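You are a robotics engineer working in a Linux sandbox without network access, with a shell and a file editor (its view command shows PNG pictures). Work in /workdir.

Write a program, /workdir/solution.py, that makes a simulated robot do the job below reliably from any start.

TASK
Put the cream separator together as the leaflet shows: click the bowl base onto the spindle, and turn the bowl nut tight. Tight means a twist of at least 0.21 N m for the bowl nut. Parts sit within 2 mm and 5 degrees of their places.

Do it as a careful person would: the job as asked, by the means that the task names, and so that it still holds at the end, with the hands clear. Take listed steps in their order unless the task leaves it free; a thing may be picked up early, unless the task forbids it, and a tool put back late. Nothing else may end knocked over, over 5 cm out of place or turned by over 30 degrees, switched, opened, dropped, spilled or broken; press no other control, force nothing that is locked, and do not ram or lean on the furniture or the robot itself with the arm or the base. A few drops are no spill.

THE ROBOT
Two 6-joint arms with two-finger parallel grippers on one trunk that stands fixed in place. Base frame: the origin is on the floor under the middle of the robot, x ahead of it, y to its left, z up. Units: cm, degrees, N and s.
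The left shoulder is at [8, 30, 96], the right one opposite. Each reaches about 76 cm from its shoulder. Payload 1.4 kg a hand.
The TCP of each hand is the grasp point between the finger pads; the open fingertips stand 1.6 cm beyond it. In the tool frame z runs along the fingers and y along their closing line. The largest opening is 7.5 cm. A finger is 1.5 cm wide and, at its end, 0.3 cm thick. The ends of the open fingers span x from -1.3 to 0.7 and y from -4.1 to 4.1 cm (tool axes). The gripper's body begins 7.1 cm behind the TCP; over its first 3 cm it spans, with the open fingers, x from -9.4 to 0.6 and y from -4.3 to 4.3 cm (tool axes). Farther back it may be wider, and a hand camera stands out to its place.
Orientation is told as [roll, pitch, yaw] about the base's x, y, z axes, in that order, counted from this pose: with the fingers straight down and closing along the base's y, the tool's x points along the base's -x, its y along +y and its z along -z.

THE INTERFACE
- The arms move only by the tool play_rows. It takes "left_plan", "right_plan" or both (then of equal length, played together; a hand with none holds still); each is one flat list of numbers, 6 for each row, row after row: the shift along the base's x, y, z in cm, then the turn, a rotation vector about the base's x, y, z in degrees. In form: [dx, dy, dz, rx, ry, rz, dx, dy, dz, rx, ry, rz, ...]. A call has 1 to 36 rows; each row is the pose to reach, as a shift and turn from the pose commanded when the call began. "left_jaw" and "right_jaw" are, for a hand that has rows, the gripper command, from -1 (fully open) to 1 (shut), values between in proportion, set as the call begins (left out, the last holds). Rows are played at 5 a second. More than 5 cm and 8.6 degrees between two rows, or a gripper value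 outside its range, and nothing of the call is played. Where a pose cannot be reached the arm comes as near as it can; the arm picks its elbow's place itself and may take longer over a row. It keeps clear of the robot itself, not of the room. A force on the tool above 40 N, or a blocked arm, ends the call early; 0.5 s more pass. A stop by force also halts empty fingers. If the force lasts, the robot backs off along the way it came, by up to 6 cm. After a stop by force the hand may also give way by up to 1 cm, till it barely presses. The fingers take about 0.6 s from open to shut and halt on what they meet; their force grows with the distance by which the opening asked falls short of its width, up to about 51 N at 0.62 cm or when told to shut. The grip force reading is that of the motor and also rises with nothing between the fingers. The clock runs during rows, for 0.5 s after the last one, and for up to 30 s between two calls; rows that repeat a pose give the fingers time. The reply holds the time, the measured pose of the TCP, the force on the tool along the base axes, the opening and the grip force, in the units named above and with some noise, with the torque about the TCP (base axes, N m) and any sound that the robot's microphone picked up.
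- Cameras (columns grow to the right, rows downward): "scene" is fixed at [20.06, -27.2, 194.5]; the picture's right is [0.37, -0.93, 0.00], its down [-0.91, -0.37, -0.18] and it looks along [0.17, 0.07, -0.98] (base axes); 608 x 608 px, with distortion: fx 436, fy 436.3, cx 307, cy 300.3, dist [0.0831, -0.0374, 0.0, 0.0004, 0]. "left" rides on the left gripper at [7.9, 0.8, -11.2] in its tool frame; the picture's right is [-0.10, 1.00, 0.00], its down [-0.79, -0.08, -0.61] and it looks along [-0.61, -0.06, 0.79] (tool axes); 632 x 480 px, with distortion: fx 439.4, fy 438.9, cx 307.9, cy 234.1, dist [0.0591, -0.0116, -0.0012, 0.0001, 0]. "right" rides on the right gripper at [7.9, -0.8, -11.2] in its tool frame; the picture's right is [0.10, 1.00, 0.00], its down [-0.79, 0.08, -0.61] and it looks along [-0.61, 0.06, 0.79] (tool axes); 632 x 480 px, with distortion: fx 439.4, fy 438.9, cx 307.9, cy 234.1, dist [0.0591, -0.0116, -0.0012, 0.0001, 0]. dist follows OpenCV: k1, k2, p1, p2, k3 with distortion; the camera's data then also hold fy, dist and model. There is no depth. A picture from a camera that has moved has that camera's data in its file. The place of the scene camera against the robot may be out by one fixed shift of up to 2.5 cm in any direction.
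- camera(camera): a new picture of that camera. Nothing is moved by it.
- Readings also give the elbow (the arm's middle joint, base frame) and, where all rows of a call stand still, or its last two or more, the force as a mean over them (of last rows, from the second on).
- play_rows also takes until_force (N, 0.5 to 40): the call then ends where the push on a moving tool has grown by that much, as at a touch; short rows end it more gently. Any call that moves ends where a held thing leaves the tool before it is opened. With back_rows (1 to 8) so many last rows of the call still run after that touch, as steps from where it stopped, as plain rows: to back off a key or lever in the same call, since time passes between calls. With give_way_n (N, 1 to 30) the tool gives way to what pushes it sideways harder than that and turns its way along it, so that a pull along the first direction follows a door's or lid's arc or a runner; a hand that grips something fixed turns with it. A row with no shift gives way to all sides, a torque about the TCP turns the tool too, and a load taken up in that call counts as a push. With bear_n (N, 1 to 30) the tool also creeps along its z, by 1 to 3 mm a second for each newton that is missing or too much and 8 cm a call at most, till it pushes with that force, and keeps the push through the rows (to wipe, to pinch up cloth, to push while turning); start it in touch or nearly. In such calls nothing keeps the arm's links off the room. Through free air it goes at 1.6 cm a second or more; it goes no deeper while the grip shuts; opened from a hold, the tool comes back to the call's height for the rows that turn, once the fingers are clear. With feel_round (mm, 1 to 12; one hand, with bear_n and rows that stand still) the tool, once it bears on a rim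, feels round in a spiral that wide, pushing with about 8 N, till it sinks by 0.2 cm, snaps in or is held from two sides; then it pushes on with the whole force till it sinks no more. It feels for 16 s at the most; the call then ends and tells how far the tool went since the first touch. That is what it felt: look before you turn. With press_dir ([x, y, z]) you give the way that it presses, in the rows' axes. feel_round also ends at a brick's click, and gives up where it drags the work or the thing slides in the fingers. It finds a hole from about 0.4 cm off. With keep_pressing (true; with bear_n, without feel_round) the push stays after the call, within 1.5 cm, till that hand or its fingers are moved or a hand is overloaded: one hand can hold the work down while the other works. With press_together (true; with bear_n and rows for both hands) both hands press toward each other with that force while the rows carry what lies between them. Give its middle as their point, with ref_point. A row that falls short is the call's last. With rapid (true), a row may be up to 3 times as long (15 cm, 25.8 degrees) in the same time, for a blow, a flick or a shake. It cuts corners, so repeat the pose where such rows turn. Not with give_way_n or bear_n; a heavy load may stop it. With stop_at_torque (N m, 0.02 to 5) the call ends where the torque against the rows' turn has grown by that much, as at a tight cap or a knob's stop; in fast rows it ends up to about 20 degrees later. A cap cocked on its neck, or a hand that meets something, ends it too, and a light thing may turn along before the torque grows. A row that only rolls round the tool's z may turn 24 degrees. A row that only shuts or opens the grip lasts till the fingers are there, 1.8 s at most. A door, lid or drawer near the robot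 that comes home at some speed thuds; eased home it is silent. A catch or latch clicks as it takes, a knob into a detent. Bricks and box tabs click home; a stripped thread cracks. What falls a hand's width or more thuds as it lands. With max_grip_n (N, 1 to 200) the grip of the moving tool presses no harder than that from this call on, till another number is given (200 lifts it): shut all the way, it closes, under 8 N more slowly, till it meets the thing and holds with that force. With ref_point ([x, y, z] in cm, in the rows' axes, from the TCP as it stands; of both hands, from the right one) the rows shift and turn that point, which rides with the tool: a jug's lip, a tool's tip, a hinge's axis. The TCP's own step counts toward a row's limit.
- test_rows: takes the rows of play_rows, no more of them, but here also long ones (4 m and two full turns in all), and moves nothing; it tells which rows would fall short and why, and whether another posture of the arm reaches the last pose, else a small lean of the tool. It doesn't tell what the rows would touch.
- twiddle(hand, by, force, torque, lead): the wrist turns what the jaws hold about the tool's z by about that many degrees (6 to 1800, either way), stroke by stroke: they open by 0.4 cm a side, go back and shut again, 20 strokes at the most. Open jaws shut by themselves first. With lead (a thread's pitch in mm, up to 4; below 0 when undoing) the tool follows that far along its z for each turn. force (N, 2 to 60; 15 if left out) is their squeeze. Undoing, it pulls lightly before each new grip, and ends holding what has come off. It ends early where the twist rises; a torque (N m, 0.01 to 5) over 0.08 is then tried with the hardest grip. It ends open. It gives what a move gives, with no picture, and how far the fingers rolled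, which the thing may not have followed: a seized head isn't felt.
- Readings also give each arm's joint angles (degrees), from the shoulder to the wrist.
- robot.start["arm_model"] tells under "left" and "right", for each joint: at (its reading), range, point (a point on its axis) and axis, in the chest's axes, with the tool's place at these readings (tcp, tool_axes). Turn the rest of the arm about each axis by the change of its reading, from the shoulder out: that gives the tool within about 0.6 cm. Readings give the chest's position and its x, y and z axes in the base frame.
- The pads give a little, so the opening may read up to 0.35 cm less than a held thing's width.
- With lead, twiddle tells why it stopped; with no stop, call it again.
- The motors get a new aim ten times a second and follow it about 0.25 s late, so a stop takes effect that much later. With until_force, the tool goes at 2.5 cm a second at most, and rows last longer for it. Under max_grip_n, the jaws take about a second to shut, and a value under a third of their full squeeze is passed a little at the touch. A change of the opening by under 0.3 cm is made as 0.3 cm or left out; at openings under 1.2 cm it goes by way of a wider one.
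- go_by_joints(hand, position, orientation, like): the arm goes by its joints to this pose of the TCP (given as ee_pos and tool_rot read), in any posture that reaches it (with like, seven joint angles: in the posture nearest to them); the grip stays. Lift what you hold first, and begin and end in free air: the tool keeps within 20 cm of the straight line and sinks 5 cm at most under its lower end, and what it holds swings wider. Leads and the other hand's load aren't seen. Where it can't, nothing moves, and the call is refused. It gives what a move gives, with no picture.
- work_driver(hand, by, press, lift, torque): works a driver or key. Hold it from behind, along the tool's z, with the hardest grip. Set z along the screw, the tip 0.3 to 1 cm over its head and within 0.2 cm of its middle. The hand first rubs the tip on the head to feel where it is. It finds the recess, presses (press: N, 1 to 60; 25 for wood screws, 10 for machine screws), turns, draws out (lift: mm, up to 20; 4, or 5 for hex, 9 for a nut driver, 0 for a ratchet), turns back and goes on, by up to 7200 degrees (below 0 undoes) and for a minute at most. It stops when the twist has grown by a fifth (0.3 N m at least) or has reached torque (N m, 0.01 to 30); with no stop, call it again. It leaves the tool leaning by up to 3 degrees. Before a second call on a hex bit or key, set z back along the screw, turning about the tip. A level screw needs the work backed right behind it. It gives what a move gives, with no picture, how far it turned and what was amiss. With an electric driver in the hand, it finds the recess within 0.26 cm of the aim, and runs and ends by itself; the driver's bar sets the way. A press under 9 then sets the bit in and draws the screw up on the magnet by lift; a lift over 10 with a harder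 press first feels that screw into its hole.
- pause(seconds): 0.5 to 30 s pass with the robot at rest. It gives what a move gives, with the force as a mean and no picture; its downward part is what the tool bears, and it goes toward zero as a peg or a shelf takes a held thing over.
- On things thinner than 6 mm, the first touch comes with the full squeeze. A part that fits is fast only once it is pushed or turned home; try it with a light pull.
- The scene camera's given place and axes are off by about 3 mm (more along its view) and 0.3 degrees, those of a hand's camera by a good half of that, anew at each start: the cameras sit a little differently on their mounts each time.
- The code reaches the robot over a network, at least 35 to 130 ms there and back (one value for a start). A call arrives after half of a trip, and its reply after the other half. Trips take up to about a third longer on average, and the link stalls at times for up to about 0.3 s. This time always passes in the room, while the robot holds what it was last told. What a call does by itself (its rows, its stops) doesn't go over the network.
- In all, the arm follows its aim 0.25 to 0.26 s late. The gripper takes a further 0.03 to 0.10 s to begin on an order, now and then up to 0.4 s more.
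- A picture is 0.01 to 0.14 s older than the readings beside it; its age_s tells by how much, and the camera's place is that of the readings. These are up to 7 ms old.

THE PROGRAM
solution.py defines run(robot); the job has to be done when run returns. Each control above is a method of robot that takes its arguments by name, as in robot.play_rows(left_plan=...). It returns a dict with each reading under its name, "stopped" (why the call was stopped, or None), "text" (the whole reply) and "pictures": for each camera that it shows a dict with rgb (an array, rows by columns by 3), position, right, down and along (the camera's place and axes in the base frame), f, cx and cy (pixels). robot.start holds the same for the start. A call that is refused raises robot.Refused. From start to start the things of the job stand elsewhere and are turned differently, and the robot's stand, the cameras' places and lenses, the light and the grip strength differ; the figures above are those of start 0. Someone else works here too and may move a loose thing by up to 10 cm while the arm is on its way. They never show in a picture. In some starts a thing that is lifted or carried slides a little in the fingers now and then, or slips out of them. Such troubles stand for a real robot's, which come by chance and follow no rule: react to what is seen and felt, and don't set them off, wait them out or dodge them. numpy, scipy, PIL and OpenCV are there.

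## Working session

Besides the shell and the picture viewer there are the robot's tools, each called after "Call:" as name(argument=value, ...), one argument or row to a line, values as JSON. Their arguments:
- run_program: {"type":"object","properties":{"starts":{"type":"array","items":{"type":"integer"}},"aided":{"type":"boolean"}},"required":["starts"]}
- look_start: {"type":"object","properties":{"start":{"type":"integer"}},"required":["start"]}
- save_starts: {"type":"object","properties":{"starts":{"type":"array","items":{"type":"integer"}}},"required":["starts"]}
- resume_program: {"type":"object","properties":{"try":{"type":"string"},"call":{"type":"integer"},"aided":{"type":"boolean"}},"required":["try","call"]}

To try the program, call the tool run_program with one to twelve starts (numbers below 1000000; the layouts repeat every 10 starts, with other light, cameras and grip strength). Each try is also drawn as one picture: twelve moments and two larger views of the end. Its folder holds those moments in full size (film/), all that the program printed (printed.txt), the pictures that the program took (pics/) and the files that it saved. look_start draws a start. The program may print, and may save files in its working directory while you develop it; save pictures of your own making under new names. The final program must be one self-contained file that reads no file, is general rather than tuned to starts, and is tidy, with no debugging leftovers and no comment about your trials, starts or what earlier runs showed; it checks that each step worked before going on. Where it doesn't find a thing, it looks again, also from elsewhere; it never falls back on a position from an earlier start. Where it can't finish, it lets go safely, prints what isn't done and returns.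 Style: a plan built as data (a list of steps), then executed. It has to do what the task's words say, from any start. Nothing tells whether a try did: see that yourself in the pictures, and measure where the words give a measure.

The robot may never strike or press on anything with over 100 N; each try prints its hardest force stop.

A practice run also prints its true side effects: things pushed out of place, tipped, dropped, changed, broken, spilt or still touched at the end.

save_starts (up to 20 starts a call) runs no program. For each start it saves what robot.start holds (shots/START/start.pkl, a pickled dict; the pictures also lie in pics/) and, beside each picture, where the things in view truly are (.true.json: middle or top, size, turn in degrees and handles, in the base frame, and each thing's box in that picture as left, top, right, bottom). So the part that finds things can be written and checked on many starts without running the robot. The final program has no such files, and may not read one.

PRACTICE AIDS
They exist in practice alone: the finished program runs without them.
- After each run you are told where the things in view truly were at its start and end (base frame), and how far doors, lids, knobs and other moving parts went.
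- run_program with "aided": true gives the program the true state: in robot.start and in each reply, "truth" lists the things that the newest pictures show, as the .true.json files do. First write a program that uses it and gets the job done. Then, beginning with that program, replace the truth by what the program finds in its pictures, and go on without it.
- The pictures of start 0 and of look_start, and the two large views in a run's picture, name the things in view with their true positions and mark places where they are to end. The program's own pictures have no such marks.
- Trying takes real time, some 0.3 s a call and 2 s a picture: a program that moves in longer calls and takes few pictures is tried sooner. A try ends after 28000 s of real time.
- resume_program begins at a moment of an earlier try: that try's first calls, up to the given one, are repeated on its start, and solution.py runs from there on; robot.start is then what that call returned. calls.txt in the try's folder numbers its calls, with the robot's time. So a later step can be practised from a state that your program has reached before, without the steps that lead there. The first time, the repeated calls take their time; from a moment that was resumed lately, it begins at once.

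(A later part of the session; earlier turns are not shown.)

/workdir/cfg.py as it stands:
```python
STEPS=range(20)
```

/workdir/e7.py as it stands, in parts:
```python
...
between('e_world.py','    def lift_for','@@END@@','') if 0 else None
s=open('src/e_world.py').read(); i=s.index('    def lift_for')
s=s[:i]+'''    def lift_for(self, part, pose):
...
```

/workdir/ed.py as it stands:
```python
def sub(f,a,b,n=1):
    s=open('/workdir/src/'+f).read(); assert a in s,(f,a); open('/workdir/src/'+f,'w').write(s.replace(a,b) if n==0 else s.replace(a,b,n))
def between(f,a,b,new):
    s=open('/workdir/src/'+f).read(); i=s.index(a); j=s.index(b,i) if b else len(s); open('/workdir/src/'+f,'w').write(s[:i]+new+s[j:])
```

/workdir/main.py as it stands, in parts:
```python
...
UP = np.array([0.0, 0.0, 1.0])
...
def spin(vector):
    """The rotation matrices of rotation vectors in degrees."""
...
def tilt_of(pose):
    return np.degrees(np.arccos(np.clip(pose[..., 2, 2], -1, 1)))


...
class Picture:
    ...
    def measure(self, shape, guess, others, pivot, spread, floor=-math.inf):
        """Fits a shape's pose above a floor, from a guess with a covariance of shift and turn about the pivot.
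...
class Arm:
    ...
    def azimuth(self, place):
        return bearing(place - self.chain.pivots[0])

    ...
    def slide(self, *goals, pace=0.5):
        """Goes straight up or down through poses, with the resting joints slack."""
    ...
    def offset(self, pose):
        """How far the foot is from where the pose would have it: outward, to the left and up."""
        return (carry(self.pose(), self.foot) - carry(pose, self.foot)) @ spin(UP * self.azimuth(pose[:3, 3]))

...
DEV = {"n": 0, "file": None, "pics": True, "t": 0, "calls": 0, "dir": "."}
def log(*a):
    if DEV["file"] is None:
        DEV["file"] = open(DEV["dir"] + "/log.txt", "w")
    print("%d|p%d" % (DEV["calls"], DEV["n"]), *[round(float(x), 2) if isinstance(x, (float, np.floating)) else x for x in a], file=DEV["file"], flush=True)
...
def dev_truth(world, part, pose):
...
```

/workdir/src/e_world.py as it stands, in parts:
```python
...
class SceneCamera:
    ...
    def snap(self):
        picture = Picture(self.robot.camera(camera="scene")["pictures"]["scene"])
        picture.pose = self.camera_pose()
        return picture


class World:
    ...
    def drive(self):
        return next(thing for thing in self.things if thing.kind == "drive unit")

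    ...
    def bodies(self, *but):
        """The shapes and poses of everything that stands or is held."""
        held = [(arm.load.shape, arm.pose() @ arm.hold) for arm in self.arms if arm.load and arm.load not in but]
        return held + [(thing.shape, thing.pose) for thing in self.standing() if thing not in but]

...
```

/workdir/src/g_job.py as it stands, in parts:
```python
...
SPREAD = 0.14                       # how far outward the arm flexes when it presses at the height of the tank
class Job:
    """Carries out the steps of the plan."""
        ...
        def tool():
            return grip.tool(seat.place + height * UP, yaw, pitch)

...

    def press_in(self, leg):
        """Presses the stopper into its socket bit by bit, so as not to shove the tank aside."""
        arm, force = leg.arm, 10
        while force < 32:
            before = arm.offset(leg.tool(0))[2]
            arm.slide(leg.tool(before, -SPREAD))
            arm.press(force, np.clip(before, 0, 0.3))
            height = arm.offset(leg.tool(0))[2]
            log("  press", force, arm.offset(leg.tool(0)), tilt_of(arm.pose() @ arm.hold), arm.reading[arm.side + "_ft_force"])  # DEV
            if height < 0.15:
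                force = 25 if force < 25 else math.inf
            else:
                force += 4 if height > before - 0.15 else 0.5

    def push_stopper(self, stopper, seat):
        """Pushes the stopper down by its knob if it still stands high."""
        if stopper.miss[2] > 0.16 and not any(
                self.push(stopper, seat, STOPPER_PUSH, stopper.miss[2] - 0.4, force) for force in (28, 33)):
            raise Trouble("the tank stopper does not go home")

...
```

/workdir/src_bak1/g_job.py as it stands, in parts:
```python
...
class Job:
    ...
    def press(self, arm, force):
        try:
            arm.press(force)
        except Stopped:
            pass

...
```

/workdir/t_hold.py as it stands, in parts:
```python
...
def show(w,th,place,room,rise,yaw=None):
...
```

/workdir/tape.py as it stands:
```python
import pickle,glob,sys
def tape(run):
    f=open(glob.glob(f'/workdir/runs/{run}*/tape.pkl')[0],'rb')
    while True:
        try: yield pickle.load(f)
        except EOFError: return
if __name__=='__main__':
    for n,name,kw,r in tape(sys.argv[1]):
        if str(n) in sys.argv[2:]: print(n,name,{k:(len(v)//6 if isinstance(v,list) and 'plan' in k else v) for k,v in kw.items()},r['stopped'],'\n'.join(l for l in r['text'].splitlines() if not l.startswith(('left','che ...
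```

View /workdir/runs/040_start124/film/05_802s.png

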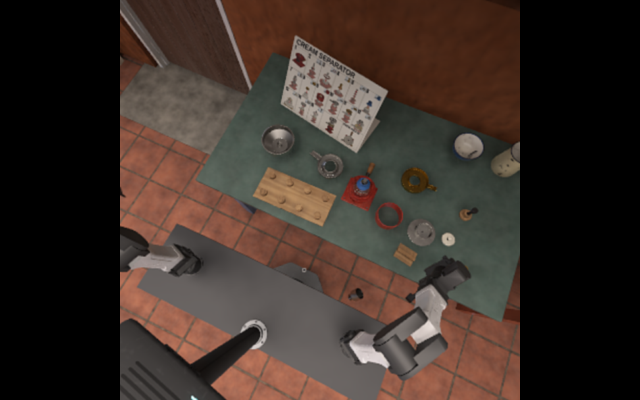

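```bash
cd /workdir && cat devpre.py devrun.py build.py; cat cfg_inject.py | head -40; ls runs/039_start107; grep -v "look\|settle\|route" runs/039_start107/log.txt 2>/dev/null | head -60
```

```text
# ---------------------------------------------------------------- DEV
import pickle, time, os, traceback
np.set_printoptions(precision=2, suppress=True, linewidth=220)
DEV = {"n": 0, "file": None, "pics": True, "t": 0, "calls": 0, "dir": "."}
def log(*a):
    if DEV["file"] is None:
        DEV["file"] = open(DEV["dir"] + "/log.txt", "w")
    print("%d|p%d" % (DEV["calls"], DEV["n"]), *[round(float(x), 2) if isinstance(x, (float, np.floating)) else x for x in a], file=DEV["file"], flush=True)
def dev_shares(shares):
    return " ".join("%s%d" % (t.kind.split()[0 if "spout" in t.kind or "top" == t.kind[:3] else -1][:4], s * 100) for t, s in shares.items())
def dev_picture(world, picture, extra=()):
    DEV["n"] += 1
    with open(DEV["dir"] + "/poses.pkl", "ab") as f:
        pickle.dump((DEV["calls"], DEV["n"], picture.pose, picture.free[::2, ::2].tobytes() if 0 else None, [(t.kind, t.pose, t.fitted) for t in world.standing()],
                     [(a.side, a.pose(), a.opening, a.load and a.load.kind, a.hold) for a in world.arms]), f)
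    if not DEV["pics"]:
        return
    im = cv2.resize(np.ascontiguousarray(picture.rgb[..., ::-1]), None, fx=2, fy=2, interpolation=cv2.INTER_CUBIC)
    def dots(points, colour):
        for x, y in picture.project(points) * 2 + .5:
            cv2.circle(im, (int(x * 8), int(y * 8)), 6, colour, -1, cv2.LINE_AA, 3)
    for thing, outline in world.outlines(picture, world.standing()).items():
        dots(placed(outline, thing.pose)[:, 0], (0, 255, 0))
    held = [(a.load.shape, a.pose() @ a.hold) for a in world.arms if a.load]
    for shape, pose in held + list(extra):
        dots(placed(picture.outline(shape, pose, []), pose)[:, 0], (255, 0, 255))
    os.makedirs(DEV["dir"] + "/dev", exist_ok=True)
    cv2.imwrite(DEV["dir"] + "/dev/%03d.jpg" % DEV["n"], im, [cv2.IMWRITE_JPEG_QUALITY, 80])
class DevPickler(pickle.Pickler):
    def persistent_id(self, o):
        if o is DEV.get("robot"): return "robot"
        if isinstance(o, type) and globals().get(o.__name__) is o: return "class:" + o.__name__
        if isinstance(o, Shape): return "shape:" + [k for k, v in SHAPES.items() if v is o][0]
class DevUnpickler(pickle.Unpickler):
    def persistent_load(self, p):
        return DEV.get("robot") if p == "robot" else globals()[p[6:]] if p[:6] == "class:" else SHAPES[p[6:]]
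def dev_state(job, **more):
    os.makedirs(DEV["dir"] + "/state", exist_ok=True)
    with open(DEV["dir"] + "/state/%04d.pkl" % DEV["calls"], "wb") as f:
        DevPickler(f, 2).dump(dict(job=job, n=DEV["n"], step=DEV.get("step"), **more))
    log("   state", DEV["calls"])
def dev_load(run, call):
    import glob
    s = DevUnpickler(open(glob.glob("/workdir/runs/%s*/state/%04d.pkl" % (run, call))[0], "rb")).load()
    DEV["calls"], DEV["n"], DEV["step"] = call, s["n"], s["step"]
    for a in s["job"].world.arms: a.__dict__.pop("strain", None); a.chain.real = [0, 1, 3, 4, 5, 6]; a.__dict__ = {"adrift": False, "heard": False, "matches": 9, **a.__dict__}
    for t in s["job"].world.things:
        if np.array_equal(t.lie, LEVEL): t.lie = LEVEL
    return s
def dev_truth(world, part, pose):
    T = DEV.get("truth") or {}
    out = []
    below = [(t.kind, t.pose) for t in world.standing() if t.fitted and t is not part and t.kind in ("bowl guard", "skim spout", "cream spout", "float chamber", "milk float", "milk tank")]
    for kind, p in [(part.kind, pose)] + below[-6:]:
        e = carry(p, UP * SHAPES[kind].height / 2) - np.append(world.drive.place[:2], 0)
        name = kind.split()[0 if "spout" in kind else -1]
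        if kind in T and kind != "cone disc":
            t = T[kind]; c = np.array(t["centre"], float); yaw = float(t["yaw"])
            c[:2] -= {"skim spout": 2.715, "cream spout": 2.065}.get(kind, 0) * np.array([math.cos(math.radians(yaw)), math.sin(math.radians(yaw))])
            out.append("%s est %s true %s t%s%s" % (name, np.round(e, 2), np.round(c, 2), t["tilt"], " yaw %.1f/%.1f" % (bearing(p[:, 0]) - world.drive.yaw, yaw) if "spout" in kind else ""))
        else:
            out.append("%s est %s" % (name, np.round(e, 2)))
    if T: log("   TRUTH", " | ".join(out))
class DevRobot:
    def __init__(self, robot):
        self.r, self.start, self.Refused = robot, robot.start, robot.Refused
        self.tape = open("tape.pkl", "wb")
    def __getattr__(self, name):
        def call(**kw):
            DEV["calls"] += 1
            r = getattr(self.r, name)(**kw)
            DEV["t"] = r.get("time_s", DEV["t"])
            if r.get("truth"): DEV["truth"] = {t["name"]: t for t in r["truth"]}
            if r.get("stopped"): log("   STOPPED", r["stopped"])
            heard = [l for l in r["text"].splitlines() if any(w in l.lower() for w in ("sound", "heard", "click", "thud", "crack"))]
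            if heard: log("   HEARD", heard)
            pickle.dump((DEV["calls"], name, kw, r), self.tape); self.tape.flush()
            return r
        return call
def run(robot):
    resumed = robot.start.get("time_s", 0) > 1
    robot = DEV["robot"] = DevRobot(robot); t = time.time()
    cfg = {}; exec(open("/workdir/cfg.py").read(), globals(), cfg)
    globals().update(cfg.get("SET", {}))
    try:
        first = 0
        if resumed:
            s = dev_load(*cfg["RESUME"]); job, first = s["job"], s["step"]
            if "resume" in cfg:
                first = cfg["resume"](robot, job, s)
        else:
            job = Job(robot); job.survey()
        if "test" in cfg:
            cfg["test"](job)
        for i in [i for i in cfg.get("STEPS", range(20)) if i >= first]:
            DEV["step"] = i; dev_state(job); job.fit(PLAN[i])
        job.park(*job.world.arms); dev_state(job); print("all done")
    except Exception:
        log(traceback.format_exc()); print(traceback.format_exc()[-200:])
    print("real", round(time.time() - t), "cpu", round(time.process_time()), "calls", DEV["calls"], "pics", DEV["n"])
import glob,re,sys
src=''.join(open(f).read() for f in sorted(glob.glob('/workdir/src/*.py'))).rstrip()+'\n'
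open('/workdir/main.py','w').write(src+open('/workdir/devpre.py').read())
if 'dev' in sys.argv: open('/workdir/solution.py','w').write(src+open('/workdir/devpre.py').read()+open('/workdir/devrun.py').read())
if 'final' in sys.argv: open('/workdir/solution.py','w').write(''.join(l for l in src.splitlines(True) if not l.rstrip().endswith('# DEV')))
STEPS=[]
def test(job):
    w=job.world; key=int(os.getcwd().split("start")[-1].split("/")[0]) if "start" in os.getcwd() else int(abs(w.drive.place[0])*1000)
    rng=np.random.default_rng(int(abs(w.drive.place[0])*1000)); log("CWD",os.getcwd())
    real=itertools.product
    A=[("cone disc",105),("milk float",105),("cone disc",0),("bowl base",70),("top disc",100)]
    B=[("cone disc",0),("cone disc",105),("tank stopper",0),("bowl hood",60),("milk distributor",70)]
    done=[]
    for kind,lean in (A if w.drive.place[1]<-25 else B):
        step=replace([s for s in PLAN if s.kind==kind][0],onto="drive unit")
        part=min([t for t in w.standing(kind) if t not in done],key=lambda t:w.arms[0].distance(t.place)); done.append(part)
        try:
            leg=plan_leg(w,part,job.seat_of(step),15); arm=leg.arm; home=part.place.copy()
            job.take(part,leg); goal=None
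            for n in range(400):
                if lean: 
                    spot=empty_spots(w,part,[arm],46)[n%3].place+np.append(rng.normal(0,3,2),0); pitch=leg.pitch-lean; high=rng.uniform(2,8)
                else:
                    spot=home+(w.drive.place-home)*rng.uniform(.2,.75); pitch=leg.pitch+rng.uniform(-12,12); high=rng.uniform(10,18)
                tool=pitched(spot,arm.azimuth(spot)+rng.uniform(-120,120)*bool(lean),pitch); hull=carry(tool@arm.hold,part.shape.hull())
                tool[:2,3]+=spot[:2]-hull[:,:2].mean(0); tool[2,3]+=TABLE+high-hull[:,2].min()
                j,ok=arm.reaches(np.array([tool,raised(tool,5)]))
                if ok.all() and clearance(arm.spheres(j),w.bodies(part)).min()>1.2: goal=tool; break
            job.travel(arm,arm.run_up(goal)); arm.settle(goal,0,1.0)
            log("DROP",kind,(arm.pose()@arm.hold)[:3,3],tilt_of(arm.pose()@arm.hold))
            arm.jaws(7.5); arm.slipped=True; job.free(arm); dev_state(job)
        except Exception:
            log("SETUP FAILED",traceback.format_exc()); print(kind,"setup failed")
            for a in w.arms: job.free(a)
            continue
        legs=0; c0=DEV["calls"]
        for attempt in range(7):
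            try:
                if not (part.standing and part.seen):
                    itertools.product=real
                    job.find(part); dev_state(job)
                if not part.askew: break
                legs+=1; job.move_on(part,step,1)
            except Exception as t:
                log("TROUBLE",t,"" if isinstance(t,Trouble) else traceback.format_exc()); print(kind,t)
calls.txt
dev
film
film.png
log.txt
pics
poses.pkl
printed.txt
solution.py
state
tape.pkl
771|p186 TR start skim [ 58.46 -13.05  88.  ] y120.0 t0 | tank [ 58.5 -13.   97.9] y-103.0 t0 | stopper [ 66.5 -57.6  78.7] y-65.0 t0
771|p186   plan tank stopper [ 66.12 -58.35  74.65] 3 4 direct 0.5 [np.float64(0.5)]
771|p186 LEG tank stopper right 50 0 swing -4.76 2.49 to [ 58.45 -13.69  95.42] elbow 50.97 64.31
778|p187   aim 0 0.41
783|p188   aim 1 0.1
784|p188    trim [0.05 0.21 0.17] err [-0.21  0.09  0.12 -0.08 -0.09 -0.03]
786|p188   shut [ 0.03  0.1  -0.1 ] 2.07 52.0
788|p188   picture not matched 
788|p189   load 0.89 moved [ 0.07 -0.   -0.06 -0.01  0.68  0.01] tilt 1.68 opening 2.07
791|p190   load 0.89 moved [-0.01  0.   -0.   -0.01  0.07  0.01] tilt 0.61 opening 2.07
791|p190   aim 0 0.2
797|p191   load 0.89 moved [ 0.03 -0.   -0.05  0.03  0.66 -0.03] tilt 0.55 opening 2.07
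797|p191   aim 1 0.13
802|p192   load 0.89 moved [-0.02 -0.    0.03  0.01 -0.14 -0.01] tilt 0.15 opening 2.07
802|p192   aim 2 0.08
802|p192    TRUTH stopper est [  0.09  -0.03 102.32] true [ 58.7 -12.9 102.3] t1 | guard est [-0.01  0.02 84.57] | float est [ 0.03 -0.02 93.75] | cream est [-0.   -0.02 90.02] | tank est [ 0.04 -0.07 97.93] true [ 58.5 -13.   97.9] t0 | skim est [-0.01 -0.01 88.04] true [ 58.46 -13.05  88.  ] t0 yaw 119.8/120.0 | chamber est [ 0.04 -0.01 93.01]
803|p192   lowered [0.17 0.11 1.52] 0.44 [1.9, -0.5, 0.8]
803|p192    TRUTH stopper est [  0.14   0.08 100.88] true [ 58.8 -12.9 100.9] t2 | guard est [-0.01  0.02 84.57] | float est [ 0.03 -0.02 93.75] | cream est [-0.   -0.02 90.02] | tank est [ 0.04 -0.07 97.93] true [ 58.6 -13.   97.9] t0 | skim est [-0.01 -0.01 88.04] true [ 58.46 -13.05  88.  ] t0 yaw 119.8/120.0 | chamber est [ 0.04 -0.01 93.01]
805|p192 TR after (9, np.float64(0.3)) skim [ 58.46 -13.05  88.  ] y120.0 t0 | tank [ 58.6 -13.   97.9] y-103.0 t0 | stopper [ 58.5 -13.  100. ] y-15.0 t1
805|p192   press 9 [-0.19 -0.13  0.64] 0.06 [1.8, 1.5, 0.4]
808|p192 TR shift skim [ 58.46 -13.05  88.  ] y120.0 t0 | tank [ 58.6 -13.   97.9] y-103.0 t0 | stopper [ 58.5 -13.  100. ] y-15.0 t1
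808|p192   shifted [-0.18  0.08  0.54] [-2.9, -0.1, -1.3]
810|p192 TR shift skim [ 58.46 -13.05  88.  ] y120.0 t0 | tank [ 58.6 -13.   97.9] y-103.0 t0 | stopper [ 58.5 -13.  100. ] y-15.0 t1
810|p192   shifted [-0.18  0.07  0.56] [0.0, 0.1, 0.0]
812|p192 TR shift skim [ 58.46 -13.05  88.  ] y120.0 t0 | tank [ 58.6 -13.   97.9] y-103.0 t0 | stopper [ 58.5 -13.  100. ] y-15.0 t1
812|p192   shifted [-0.16  0.07  0.54] [-1.8, -1.8, -0.2]
814|p192 TR shift skim [ 58.46 -13.05  88.  ] y120.0 t0 | tank [ 58.6 -13.   97.9] y-103.0 t0 | stopper [ 58.5 -13.  100. ] y-15.0 t1
814|p192   shifted [-0.16  0.01  0.58] [0.5, 0.7, 0.3]
816|p192 TR after (9.5, np.float64(0.3)) skim [ 58.46 -13.05  88.  ] y120.0 t0 | tank [ 58.6 -12.9  97.9] y-103.0 t0 | stopper [ 58.5 -13.   99.8] y-15.0 t1
816|p192   press 9.5 [-0.11  0.11  0.39] 0.15 [-0.9, -0.5, -0.6]
819|p192 TR after (10.0, np.float64(0.3)) skim [ 58.46 -13.05  88.  ] y120.0 t0 | tank [ 58.7 -12.9  97.9] y-103.0 t0 | stopper [ 58.6 -12.9  99.4] y-15.0 t1
819|p192   press 10.0 [-0.02  0.18 -0.01] 0.29 [-1.5, -0.6, -1.1]
822|p192 TR after (25, np.float64(0.0)) skim [ 58.46 -13.05  88.  ] y120.0 t0 | tank [ 58.7 -12.9  97.9] y-103.0 t0 | stopper [ 58.6 -13.   99.4] y-15.0 t2
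822|p192   press 25 [-0.02  0.01 -0.02] 0.28 [-1.1, -1.1, 0.1]
827|p192   again 0.53 0.6
827|p193   left [-0.02  0.   -0.07] 0.91 [-0.01  0.02 -0.07  0.22 -0.03  0.  ] tint 0.9
827|p193    TRUTH stopper est [ 0.05 -0.05 99.29] true [ 58.6 -13.   99.4] t1 | guard est [-0.01  0.02 84.57] | float est [ 0.03 -0.02 93.75] | cream est [-0.   -0.02 90.02] true [ 58.5  -12.99  90.  ] t0 yaw -119.5/-119.0 | tank est [ 0.06 -0.05 97.92] true [ 58.7 -12.9  97.9] t0 | skim est [-0.01 -0.01 88.04] true [ 58.46 -13.05  88.  ] t0 yaw 119.8/120.0 | chamber est [ 0.04 -0.01 93.  ] true [ 58.6 -12.9  93. ] t0
829|p193 TR end guard [ 58.5 -13.   84.5] y-81.0 t0 | skim [ 58.46 -13.05  88.  ] y120.0 t0 | cream [ 58.5  -12.99  90.  ] y-119.0 t0 | chamber [ 58.6 -12.9  93. ] y-61.0 t0 | tank [ 58.7 -12.9  97.9] y-103.0 t0 | stopper [ 58.6 -13.   99.4] y-15.0 t1
829|p193    state 829
```

```bash
cd /workdir && grep -n "def measure" -A32 src/c_picture.py | head -90; grep -n "milk tank\|float chamber\|tank stopper\|cream spout\|skim spout\|bowl guard" -A3 src/b_shapes.py | head -70
```

```text
124:    def measure(self, shape, guess, others, pivot, spread, floor=-math.inf):
125-        """Fits a shape's pose above a floor, from a guess with a covariance of shift and turn about the pivot.
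126-
127-        Returns the pose and the share of its outline that lies on edges; what the fit hides counts as missed.
128-        """
129-        expected = 0.9 * len(self.outline(shape, guess, others))
130-        joint = frame(np.eye(3), pivot)
131-        hung, firmness = np.linalg.inv(joint) @ guess, np.linalg.inv(spread)
132-        middle = shape.middle(guess)
133-        radius = 3 * math.sqrt(spread.diagonal()[:3].max()) * self.scale(middle)
134-        shifts, scores = self.match([(shape, guess)], radius, others)
135-        slid = self.pose[:3, :2] @ shifts[scores.argmax()] * self.depth(middle) / self.focal[0]
136-        fits = []
137-        for shift, reaches in ((np.zeros(3), (5, 4, 3, 2, 2)), (slid, (9, 7, 5, 4, 3, 2, 2))):
138-            moved, share = nudged(joint, np.append(shift, np.zeros(3))), 0
139-            for reach in reaches:
140-                outline = placed(self.outline(shape, moved @ hung, others), moved @ hung)
141-                if len(outline) < 12:
142-                    share = 0
143-                    break
144-                info, draw, share = self.pull(outline, reach, moved[:3, 3])
145-                moved = nudged(moved, np.linalg.solve(info + firmness, draw - firmness @ step_between(joint, moved)))
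146-            pose = moved @ hung
147-            fits.append((pose, share * min(1, len(outline) / max(expected, 1)) * (pose[2, 3] > floor)))
148-        return max(fits, key=lambda fit: fit[1])
149-
150-    def best_fit(self, shape, guesses, enough, *terms):
151-        """Measures a shape from the first guess and, unless that share is enough, from the others too."""
152-        fits = [self.measure(shape, guesses[0], *terms)]
153-        if fits[0][1] < enough:
154-            fits += [self.measure(shape, guess, *terms) for guess in guesses[1:]]
155-        return max(fits, key=lambda fit: fit[1] + 0.04 * (fit is fits[0]))
156-
--
349:def measure_jointly(pictures, shape, pose, others):
350-    """Fits a shape's pose to several pictures. Returns it with the share of its outline that lies on edges."""
351-    firmness = np.diag(1 / np.square([.5, .5, .5, 8, 8, 8]))
352-    for reach in (12, 9, 7, 5, 4, 3, 2, 2):
353-        outlines = [(picture, placed(picture.outline(shape, pose, others), pose)) for picture in pictures]
354-        pulls = [picture.pull(outline, reach, shape.middle(pose)) for picture, outline in outlines if len(outline) > 30]
355-        if len(pulls) < 2:
356-            return pose, 0
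357-        info, draw, share = (np.mean(terms, 0) for terms in zip(*pulls))
358-        pose = swayed(pose, shape.middle(pose), np.linalg.solve(info + firmness / len(pulls), draw))
359-    return pose, share
360-
361-
362-def distinct(hits):
363-    """The hits that have no better one close by, best first."""
364-    kept = []
365-    for hit in sorted(hits, key=lambda hit: -hit[0]):
366-        if all(length(hit[1] - other[1]) > 2.5 for other in kept):
367-            kept.append(hit)
368-    return kept
369-
370-
371-def open_hits(radius, hits, taken):
372-    """The good hits for a part of some radius at places that no other part, given by its kind and place, takes up."""
373-    return [hit for hit in hits if hit[0] > SURE and all(
374-        length((hit[1] - place)[:2]) > 0.8 * (radius + SHAPES[kind].radius) for kind, place in taken)]
375-
376-
377-def share_out(wanted, hits):
378-    """Gives each wanted kind its best place, the clearest cases first: a list of kinds and places."""
379-    wanted, given = list(wanted), []
380-
381-    def lead(kind):
193:    "bowl guard": Shape("red", [(4.68, 0), (5.04, 0), (5.04, 5.4), (4.68, 5.4)]),
194:    "skim spout": Shape("steel", [(4.2, 0), (4.55, 0), (4.55, .47), (5.47, .47), (5.47, 2.43), (5.19, 2.43),
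195-                                  (5.19, .8), (3.85, .8), (2.85, 1.84), (2.49, 1.84), (3.5, .78), (3.5, .47),
196-                                  (4.2, .47)],
197-                        channel(10.9, 1.03, "steel")),
198:    "cream spout": Shape("brass", [(4.75, 0), (5.05, 0), (5.05, .47), (5.47, .47), (5.47, 2.41), (5.2, 2.41),
199-                                   (5.2, .8), (2.75, .8), (2.55, 1.82), (2.2, 1.82), (2.36, .49), (4.75, .47)],
200-                         channel(9.6, .72, "brass")),
201:    "float chamber": Shape("steel", [(0, 0), (5.03, 0), (5.03, .47), (5.5, .47), (5.5, .72), (2.58, 1.39),
202-                                     (2.58, 1.65), (3.15, 1.65), (3.15, 4.47), (2.9, 4.47), (2.9, 1.95), (0, 1.95)]),
203-    "milk float": Shape("white", [(0, 0), (2.59, 0), (2.59, .7), (.7, .92), (.7, 2.04), (0, 2.04)]),
204:    "milk tank": Shape("steel", [(0, 0), (2.75, 0), (2.75, .59), (3.6, .59), (6.9, 3.4), (6.9, 6.54), (6.48, 6.54),
205-                                 (6.48, 3.5), (3.4, .94), (1.08, .94), (1.08, 2.48), (.82, 2.48), (.66, 2.28),
206-                                 (.66, .94), (0, .94)]),
207:    "tank stopper": Shape("black", [(0, 0), (.58, 0), (.58, 6.53), (1.11, 6.53), (1.11, 7.7), (.9, 7.89), (0, 7.89)]),
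208-    "holder": Shape("wood", [(0, 0), (2.39, 0), (2.39, .67), (1.39, .67), (1.39, 2.93), (.7, 2.93), (.7, .67),
209-                             (0, .67)]),
210-    "peg": Shape("wood", [(0, 1.01), (1.49, 1.01), (1.49, 3.03), (1.14, 3.03), (1.14, 3.4), (0, 3.4)],
--
220:          "tank stopper": ("holder", .67)}
221-
222-
223-def levels_of(kind):
```

```bash
cd /workdir; cat slips.py | head -40; grep -l "left the tool" runs/*/log.txt | head -40; grep -n "thud\|left the tool" runs/0[23]*/log.txt | cut -c1-200 | head -40
```

```text
import sys,glob,numpy as np
from tape import tape
for d in sorted(sum([glob.glob(f'runs/{a}*/tape.pkl') for a in sys.argv[1:]],[])):
    run=d.split('/')[1]; prev=None; hist=[]; pend=None; shut=None
    for n,name,kw,r in tape(run):
        h='left' if 'left_plan' in kw else 'right'
        if kw.get(h+'_jaw')==1: shut=(r['time_s'],r[h+'_ee_pos'])
        if 'left the tool' in (r.get('stopped') or ''):
            print(run,n,'t since shut %.1f'%(r['time_s']-shut[0]),'from',shut[1],'at',r[h+'_ee_pos'],'thud' in r['text'],r[h+'_gripper_width'])
            pend=n
        if pend and r.get('truth') and n<pend+14:
            odd=[(t['name'],t['centre'],t['tilt']) for t in r['truth'] if t.get('tilt',0)>6 and 'leaflet' not in t['name']]
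            if odd: print('    ',n,odd)
runs/015_start32/log.txt
runs/023_start52/log.txt
runs/023_start55/log.txt
runs/023_start57/log.txt
runs/023_start59/log.txt
runs/024_start67/log.txt
runs/025_start72/log.txt
runs/025_start74/log.txt
runs/025_start77/log.txt
runs/026_start80/log.txt
runs/026_start81/log.txt
runs/026_start82/log.txt
runs/026_start86/log.txt
runs/026_start87/log.txt
runs/027_start100/log.txt
runs/027_start99/log.txt
runs/028_start99/log.txt
runs/030_start98/log.txt
runs/035_start103/log.txt
runs/035_start109/log.txt
runs/035_start113/log.txt
runs/023_start50/log.txt:481:369|p100    HEARD ['heard: thud']
runs/023_start52/log.txt:637:573|p139    STOPPED stopped in row 13 (right hand): the held thing left the tool; the commanded pose is now the measured one
runs/023_start55/log.txt:567:504|p122    STOPPED stopped in row 20 (right hand): the held thing left the tool; the commanded pose is now the measured one
runs/023_start55/log.txt:573:509|p123    STOPPED stopped in row 14 (right hand): the held thing left the tool; the commanded pose is now the measured one
runs/023_start55/log.txt:604:544|p130    STOPPED stopped in row 13 (right hand): the held thing left the tool; the commanded pose is now the measured one
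runs/023_start55/log.txt:618:559|p133    STOPPED stopped in row 13 (right hand): the held thing left the tool; the commanded pose is now the measured one
runs/023_start55/log.txt:633:574|p136    STOPPED stopped in row 12 (right hand): the held thing left the tool; the commanded pose is now the measured one
runs/023_start55/log.txt:643:584|p138    STOPPED stopped in row 15 (right hand): the held thing left the tool; the commanded pose is now the measured one
runs/023_start55/log.txt:669:614|p144    STOPPED stopped in row 14 (right hand): the held thing left the tool; the commanded pose is now the measured one
runs/023_start55/log.txt:680:624|p146    STOPPED stopped in row 13 (right hand): the held thing left the tool; the commanded pose is now the measured one
runs/023_start57/log.txt:595:524|p126    STOPPED stopped in row 20 (right hand): the held thing left the tool; the commanded pose is now the measured one
runs/023_start59/log.txt:599:509|p127    STOPPED stopped in row 15 (right hand): the held thing left the tool; the commanded pose is now the measured one
runs/024_start67/log.txt:243:154|p42    STOPPED stopped in row 14 (right hand): the held thing left the tool; the commanded pose is now the measured one
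runs/024_start67/log.txt:245:154|p42 TROUBLE stopped in row 14 (right hand): the held thing left the tool; the commanded pose is now the measured one 
runs/024_start69/log.txt:419:271|p74    HEARD ['heard: thud']
runs/025_start72/log.txt:655:496|p116    STOPPED stopped in row 16 (right hand): the held thing left the tool; the commanded pose is now the measured one
runs/025_start74/log.txt:583:455|p107    STOPPED stopped in row 17 (right hand): the held thing left the tool; the commanded pose is now the measured one
runs/025_start77/log.txt:660:509|p120    STOPPED stopped in row 14 (right hand): the held thing left the tool; the commanded pose is now the measured one
runs/025_start77/log.txt:667:514|p121    STOPPED stopped in row 7 (right hand): the held thing left the tool; the commanded pose is now the measured one
runs/025_start77/log.txt:671:518|p121    STOPPED stopped in row 13 (right hand): the held thing left the tool; the commanded pose is now the measured one
runs/026_start80/log.txt:717:536|p130    STOPPED stopped in row 8 (right hand): the held thing left the tool; the commanded pose is now the measured one
runs/026_start80/log.txt:718:536|p130    HEARD ['heard: thud']
runs/026_start80/log.txt:720:536|p130 TROUBLE stopped in row 8 (right hand): the held thing left the tool; the commanded pose is now the measured one 
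runs/026_start81/log.txt:905:647|p163    STOPPED stopped in row 4 (left hand): the held thing left the tool; the commanded pose is now the measured one
runs/026_start81/log.txt:907:647|p163 TROUBLE stopped in row 4 (left hand): the held thing left the tool; the commanded pose is now the measured one 
runs/026_start82/log.txt:528:358|p103    STOPPED stopped in row 16 (right hand): the held thing left the tool; the commanded pose is now the measured one
runs/026_start82/log.txt:529:358|p103    HEARD ['heard: thud']
runs/026_start82/log.txt:531:358|p103 TROUBLE stopped in row 16 (right hand): the held thing left the tool; the commanded pose is now the measured one 
runs/026_start86/log.txt:685:507|p127    STOPPED stopped in row 11 (right hand): the held thing left the tool; the commanded pose is now the measured one
runs/026_start86/log.txt:686:507|p127    HEARD ['heard: thud']
runs/026_start86/log.txt:688:507|p127 TROUBLE stopped in row 11 (right hand): the held thing left the tool; the commanded pose is now the measured one 
runs/026_start87/log.txt:194:140|p37    STOPPED stopped in row 10 (right hand): the held thing left the tool; the commanded pose is now the measured one
runs/026_start87/log.txt:196:140|p37 TROUBLE stopped in row 10 (right hand): the held thing left the tool; the commanded pose is now the measured one 
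runs/026_start87/log.txt:541:388|p104    STOPPED stopped in row 19 (right hand): the held thing left the tool; the commanded pose is now the measured one
runs/026_start87/log.txt:542:388|p104    HEARD ['heard: thud']
runs/026_start87/log.txt:544:388|p104 TROUBLE stopped in row 19 (right hand): the held thing left the tool; the commanded pose is now the measured one 
runs/026_start87/log.txt:1130:841|p195    STOPPED stopped in row 11 (left hand): the held thing left the tool; the commanded pose is now the measured one
runs/026_start87/log.txt:1132:841|p195 TROUBLE stopped in row 11 (left hand): the held thing left the tool; the commanded pose is now the measured one 
runs/027_start100/log.txt:252:173|p55    STOPPED stopped in row 12 (right hand): the held thing left the tool; the commanded pose is now the measured one
runs/027_start100/log.txt:253:173|p55    HEARD ['heard: thud']
```

```bash
cd /workdir; for r in 024_start67 026_start80 026_start81 026_start82 026_start86 026_start87 027_start100 027_start99 028_start99 030_start98 035_start103 035_start109 035_start113; do echo "== $r"; grep -n "left the tool" runs/$r/log.txt | grep STOPPED | cut -d: -f1 | while read n; do awk -v n=$n 'NR<n && /LEG|PICK/{l=$0} NR==n{print substr(l,1,150); print substr($0,1,60)} NR>n && /spot askew|  spot /{ if(c<3) print "      " substr($0,1,170); c++} NR>n && /LEG|PICK/{print "   ->" substr($0,1,120); exit}' runs/$r/log.txt; done; done; for s in 115 118 122 123; do cat runs/040_start$s/printed.txt; done
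```

```text
== 024_start67
138|p39 LEG cream spout right 45 1 swing 35.36 -28.14 to [ 58.24 -13.14  88.83]
154|p42    STOPPED stopped in row 14 (right hand): the held 
      156|p43   spot cream spout [ 55.65 -30.51  85.93] [ 54.01 -26.58  74.  ] 0.69
      159|p45   spot cream spout [ 53.99 -26.58  74.01] [ 54.15 -26.56  74.  ] 0.43
   ->160|p46 LEG cream spout right 35 -1 swing 36.67 -28.17 to [ 58.3  -13.14  88.83]
== 026_start80
520|p127 LEG skim spout right 40 1 swing -52.51 13.32 to [ 48.81 -32.61  86.83] elbow 63.67 109.02
536|p130    STOPPED stopped in row 8 (right hand): the held 
      538|p131   spot skim spout [ 54.65 -17.86  94.22] [ 62.42 -10.46  74.  ] 0.85
      541|p133   spot skim spout [ 62.42 -10.46  74.  ] [ 62.46 -10.46  74.  ] 0.79
   ->542|p134 LEG skim spout right 35 -1 swing -39.19 43.32 to [ 48.82 -32.61  86.83] elbow 62.88 75.31
== 026_start81
634|p160 LEG milk tank left 40 1 swing 16.22 12.35 to [ 41.5 -16.   74. ] elbow 47.53 75.08
647|p163    STOPPED stopped in row 4 (left hand): the held t
      649|p164   spot milk tank [68.11 22.82 83.64] [67.78 26.43 74.  ] 0.67
      652|p166   spot milk tank [67.82 26.43 74.  ] [73.66 25.14 74.  ] 0.23
      656|p167   spot milk tank [67.82 26.43 74.  ] [66.63 25.72 74.  ] 0.67
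   ->657|p168 LEG milk tank left 35 -1 swing -15.97 -7.65 to [ 41.5 -16.   74. ] elbow 47.76 64.06
== 026_start82
345|p100 LEG top disc right 40 0 swing -2.87 2.31 to [ 59.   -12.34  87.28] elbow 93.31 69.74
358|p103    STOPPED stopped in row 16 (right hand): the held
      360|p104   spot top disc [ 49.82 -16.22  94.78] [ 49.96 -14.52  74.  ] 0.86
   ->361|p105 LEG top disc right 35 0 swing 0.62 2.29 to [ 59.01 -12.35  87.28] elbow 112.28 58.02
== 026_start86
497|p125 LEG bowl guard right 40 1 swing 7.66 2.8 to [ 58.95 -12.88  81.83] elbow 105.06 61.91
507|p127    STOPPED stopped in row 11 (right hand): the held
      509|p127   spot cream spout [ 77.24 -23.18  73.99] False 0
      509|p128   spot bowl guard [ 50.32 -19.9   92.1 ] False 0
      513|p129   spot bowl guard [ 50.32 -19.9   92.1 ] [ 40.24 -74.    74.  ] 0.08
== 026_start87
132|p36 LEG milk distributor right 40 0 swing 4.78 1.89 to [ 58.19 -13.22  83.92] elbow 120.92 65.37
140|p37    STOPPED stopped in row 10 (right hand): the held 
      142|p38   spot milk distributor [ 48.26 -18.42  78.06] [ 47.45 -18.33  74.  ] 0.84
   ->143|p39 LEG milk distributor right 35 0 swing 4.27 1.85 to [ 58.2  -13.23  83.92] elbow 117.92 53.47
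376|p102 LEG cone disc right 40 0 swing -4.29 1.95 to [ 58.28 -13.25  86.86] elbow 101.09 73.77
388|p104    STOPPED stopped in row 19 (right hand): the held
      398|p106   spot cone disc [42.44  6.04 79.4 ] False 0
      402|p107   spot cone disc [42.44  6.04 79.4 ] [ 48.01 -16.28  74.  ] 0.72
   ->403|p108 LEG cone disc right 35 0 swing 1.91 1.96 to [ 58.27 -13.27  86.86] elbow 117.02 61.58
819|p192 LEG milk tank left 30 -1 swing -15.45 -2.18 to [ 42.24 -10.    74.  ] elbow 51.75 73.0
841|p195    STOPPED stopped in row 11 (left hand): the held 
      843|p196   spot milk tank [51.56 28.07 82.45] False 0
      847|p197   spot milk tank [51.56 28.07 82.45] [56.44 24.38 74.  ] 0.17
      850|p198   spot milk tank [51.56 28.07 82.45] [ 42.37 -81.67  74.  ] 0.15
   ->925|p232 LEG milk tank left 35 -1 swing -10.37 -2.18 to [ 42.24 -10.    74.  ] elbow 89.79 81.44
== 027_start100
163|p53 LEG milk distributor right 30 0 swing -26.2 3.38 to [ 49.06 -32.35  83.92] elbow 146.56 89.06
173|p55    STOPPED stopped in row 12 (right hand): the held 
      175|p56   spot milk distributor [ 41.23 -32.5   95.91] [ 41.04 -36.14  74.  ] 0.84
      178|p58   spot milk distributor [ 41.04 -36.15  74.  ] [ 41.04 -36.14  74.  ] 0.82
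   ->179|p59 LEG milk distributor right 35 0 swing 9.95 3.37 to [ 49.08 -32.33  83.92] elbow 136.34 96.38
== 027_start99
24|p11 LEG bowl base right 30 0 swing -3.89 1.58 to [ 57.95 -12.45  82.24] elbow 124.31 57.79
34|p13    STOPPED stopped in row 9 (right hand): the held th
      36|p14   spot bowl base [ 47.53 -17.13  85.45] False 0
      40|p15   spot bowl base [ 47.53 -17.13  85.45] False 0
      42|p16   spot bowl base [ 47.53 -17.13  85.45] [ 59.26 -86.82  74.  ] 0.16
== 028_start99
24|p11 LEG bowl base right 30 0 swing -3.89 1.58 to [ 57.95 -12.45  82.24] elbow 124.31 57.79
36|p14    STOPPED stopped in row 10 (right hand): the held t
      38|p15   spot bowl base [ 47.65 -16.72  85.52] [ 46.39 -21.25  74.  ] 0.71
      41|p17   spot bowl base [ 46.4  -21.25  74.  ] [ 46.39 -21.27  74.  ] 0.75
   ->42|p18 LEG bowl base right 35 0 swing -2.21 1.62 to [ 57.97 -12.48  82.24] elbow 121.14 69.09
== 030_start98

103|p29    STOPPED stopped in row 9 (right hand): the held t
== 035_start103
637|p147 LEG bowl guard right 45 1 swing 7.58 2.28 to [ 58.16 -13.42  81.83] elbow 121.7 71.08
656|p150    STOPPED stopped in row 7 (right hand): the held 
      660|p151   spot bowl guard [ 51.64 -27.74  77.29] [ 50.1  -28.02  74.  ] 0.8
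   ->661|p152 LEG bowl guard right 35 -1 swing -2.57 -17.74 to [ 58.17 -13.42  81.83] elbow 111.34 51.82
== 035_start109
96|p31 LEG milk distributor right 40 0 swing 0.02 2.03 to [ 57.78 -13.46  83.92] elbow 117.17 66.54
106|p33    STOPPED stopped in row 4 (right hand): the held t
      110|p34   spot milk distributor [44.39 -7.78 79.94] [45.14 -7.37 74.  ] 0.75
   ->111|p35 LEG milk distributor right 35 0 swing -0.04 2.07 to [ 57.8  -13.48  83.92] elbow 111.22 54.6
292|p87 LEG cone disc right 40 0 swing -4.28 2.16 to [ 57.82 -13.55  86.44] elbow 100.35 74.85
304|p89    STOPPED stopped in row 17 (right hand): the held 
      308|p90   spot cone disc [ 48.55 -17.37  96.11] [ 49.69 -11.49  74.  ] 0.74
      313|p92   spot cone disc [ 49.68 -11.49  74.  ] [ 49.72 -11.54  74.  ] 0.69
   ->314|p93 LEG cone disc right 45 0 swing -2.92 2.18 to [ 57.82 -13.56  86.44] elbow 118.88 82.85
431|p124 LEG bowl nut right 40 0 swing -0.04 2.15 to [ 57.83 -13.54  90.72] elbow 120.13 72.4
441|p125    STOPPED stopped in row 8 (right hand): the held 
      445|p126   spot bowl nut [ 40.89 -59.13  76.95] [ 40.46 -58.89  74.  ] 0.87
   ->446|p127 LEG bowl nut right 35 0 swing -0.02 2.15 to [ 57.83 -13.54  90.72] elbow 115.72 61.53
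== 035_start113
631|p153 LEG float chamber right 40 0 swing 2.87 1.77 to [ 58.62 -12.65  90.75] elbow 91.55 62.28
642|p155    STOPPED stopped in row 8 (right hand): the held 
      646|p156   spot float chamber [ 43.33 -39.16  80.58] [ 48.3  -39.85  74.  ] 0.31
      650|p157   spot float chamber [ 43.33 -39.16  80.58] [ 48.37 -39.86  74.  ] 0.23
      656|p160   spot askew float chamber [ 46.97 -39.69  74.  ] 0.49 (array([ 47.92, -39.58,  77.04]), np.float64(6.527410262375568), 3.651650338762089) None
   ->725|p192 PICK float chamber ('right', 10, 0, np.float64(7.852273951430988), Grip(width=6.3, low=np.float64(2.37245458358
Trying again, as stopped in row 21 (right hand): the held thing left the tool; the commanded pose is now the measured one.
Trying again, as stopped in row 19 (right hand): the held thing left the tool; the commanded pose is now the measured one.
Trying again, as stopped in row 8 (right hand): the held thing left the tool; the commanded pose is now the measured one.
Trying again, as stopped in row 15 (right hand): the held thing left the tool; the commanded pose is now the measured one.
Trying again, as stopped in row 21 (right hand): the held thing left the tool; the commanded pose is now the measured one.
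```

```bash
cd /workdir && cat > e13.py <<'E'
from ed import *
between('src/g_job.py','    def press_in(self, leg):','    def push_stopper(self','''    def shove(self, arm, part):
        """How much farther from the arm than the spindle's axis a fitted part shows; 0 if it does not show."""
        pose, share = arm.snap().measure(part.shape, part.pose, self.world.bodies(part), part.place, SHOVED)
        log("  shove", share, pose[:3, 3] - self.world.drive.place); dev_truth(self.world, part, pose)  # DEV
        return (pose[:3, 3] - self.world.drive.place) @ spin(UP * arm.azimuth(part.place))[:, 0] * (share > 0.6)

    def press_in(self, leg):
        """Presses the stopper into its socket bit by bit, steering so as to keep the tank on the spindle's axis."""
        arm, force, steer, at_home = leg.arm, 10, -SPREAD, 0
        while force < 32 and at_home < 5:
            before = arm.offset(leg.tool(0))[2]
            arm.slide(leg.tool(before, steer))
            arm.press(force, np.clip(before, 0, 0.3))
            height, shove = arm.offset(leg.tool(0))[2], self.shove(arm, leg.site.anchor)
            log("  press", force, "steer", steer, "shove", shove, arm.offset(leg.tool(0)), tilt_of(arm.pose() @ arm.hold), arm.reading[arm.side + "_ft_force"])  # DEV
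            steer = np.clip(steer - shove, -0.7, 0.3)
            if height < 0.15:
                if at_home and abs(shove) < 0.1:
                    break
                force, at_home = max(force, 25), at_home + 1
            else:
                force += 4 if height > before - 0.15 else 0.5

''')
sub('src/e_world.py','''JOLT = ''','''SHOVED = np.diag(np.square([.4, .4, .1, .2, .2, 5]))            # and while it is pressed upon
JOLT = ''')
E
cat ed.py; python3 e13.py && sed -n 1,10p src/e_world.py && cat > cfg.py <<'E'
STEPS=[19]
RESUME=("035_start107",770)
def test(job):
    real=Job.press_in
    def more(self,leg):
        real(self,leg)
        arm=leg.arm
        for kick in (0.35,-0.6,0.25):
            log("KICK",kick)
            arm.slide(leg.tool(0,kick)); arm.press(25); self.shove(arm,leg.site.anchor)
            real(self,leg)
    Job.press_in=more
E
python3 build.py dev
```

```text
def sub(f,a,b,n=1):
    s=open('/workdir/src/'+f).read(); assert a in s,(f,a); open('/workdir/src/'+f,'w').write(s.replace(a,b) if n==0 else s.replace(a,b,n))
def between(f,a,b,new):
    s=open('/workdir/src/'+f).read(); i=s.index(a); j=s.index(b,i) if b else len(s); open('/workdir/src/'+f,'w').write(s[:i]+new+s[j:])
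Traceback (most recent call last):
  File "/workdir/e13.py", line 2, in <module>
    between('src/g_job.py','    def press_in(self, leg):','    def push_stopper(self','''    def shove(self, arm, part):
    ~~~~~~~^^^^^^^^^^^^^^^^^^^^^^^^^^^^^^^^^^^^^^^^^^^^^^^^^^^^^^^^^^^^^^^^^^^^^^^^^^^^^^^^^^^^^^^^^^^^^^^^^^^^^^^^^^^^^
            """How much farther from the arm than the spindle's axis a fitted part shows; 0 if it does not show."""
            ^^^^^^^^^^^^^^^^^^^^^^^^^^^^^^^^^^^^^^^^^^^^^^^^^^^^^^^^^^^^^^^^^^^^^^^^^^^^^^^^^^^^^^^^^^^^^^^^^^^^^^^
    ...<20 lines>...
    
    
    ''')
    ^^^^
  File "/workdir/ed.py", line 4, in between
    s=open('/workdir/src/'+f).read(); i=s.index(a); j=s.index(b,i) if b else len(s); open('/workdir/src/'+f,'w').write(s[:i]+new+s[j:])
      ~~~~^^^^^^^^^^^^^^^^^^^
FileNotFoundError: [Errno 2] No such file or directory: '/workdir/src/src/g_job.py'
```

```bash
cd /workdir && sed -i "s#'src/#'#" e13.py && python3 e13.py && sed -n 1,10p src/e_world.py && cat > cfg.py <<'E'
STEPS=[19]
RESUME=("035_start107",770)
def test(job):
    real=Job.press_in
    def more(self,leg):
        real(self,leg)
        arm=leg.arm
        for kick in (0.35,-0.6,0.25):
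            log("KICK",kick)
            arm.slide(leg.tool(0,kick)); arm.press(25); self.shove(arm,leg.site.anchor)
            real(self,leg)
    Job.press_in=more
E
python3 build.py dev
```

```text
# ---------------------------------------------------------------- what is known of the table

WORK_AREA = ((20, -85), (86, 47))
STANDING = np.diag(np.square([.4, .4, .01, .05, .05, 5]))       # the doubt of a part's pose on its level
SITTING = np.diag(np.square([.15, .15, .4, 4, 4, 4]))           # and just after it was let go
SHOVED = np.diag(np.square([.4, .4, .1, .2, .2, 5]))            # and while it is pressed upon
JOLT = np.array([.2, .2, .2, .3, .3, .3])                       # and that of a tool whose joints' play has shifted


class Thing:
```

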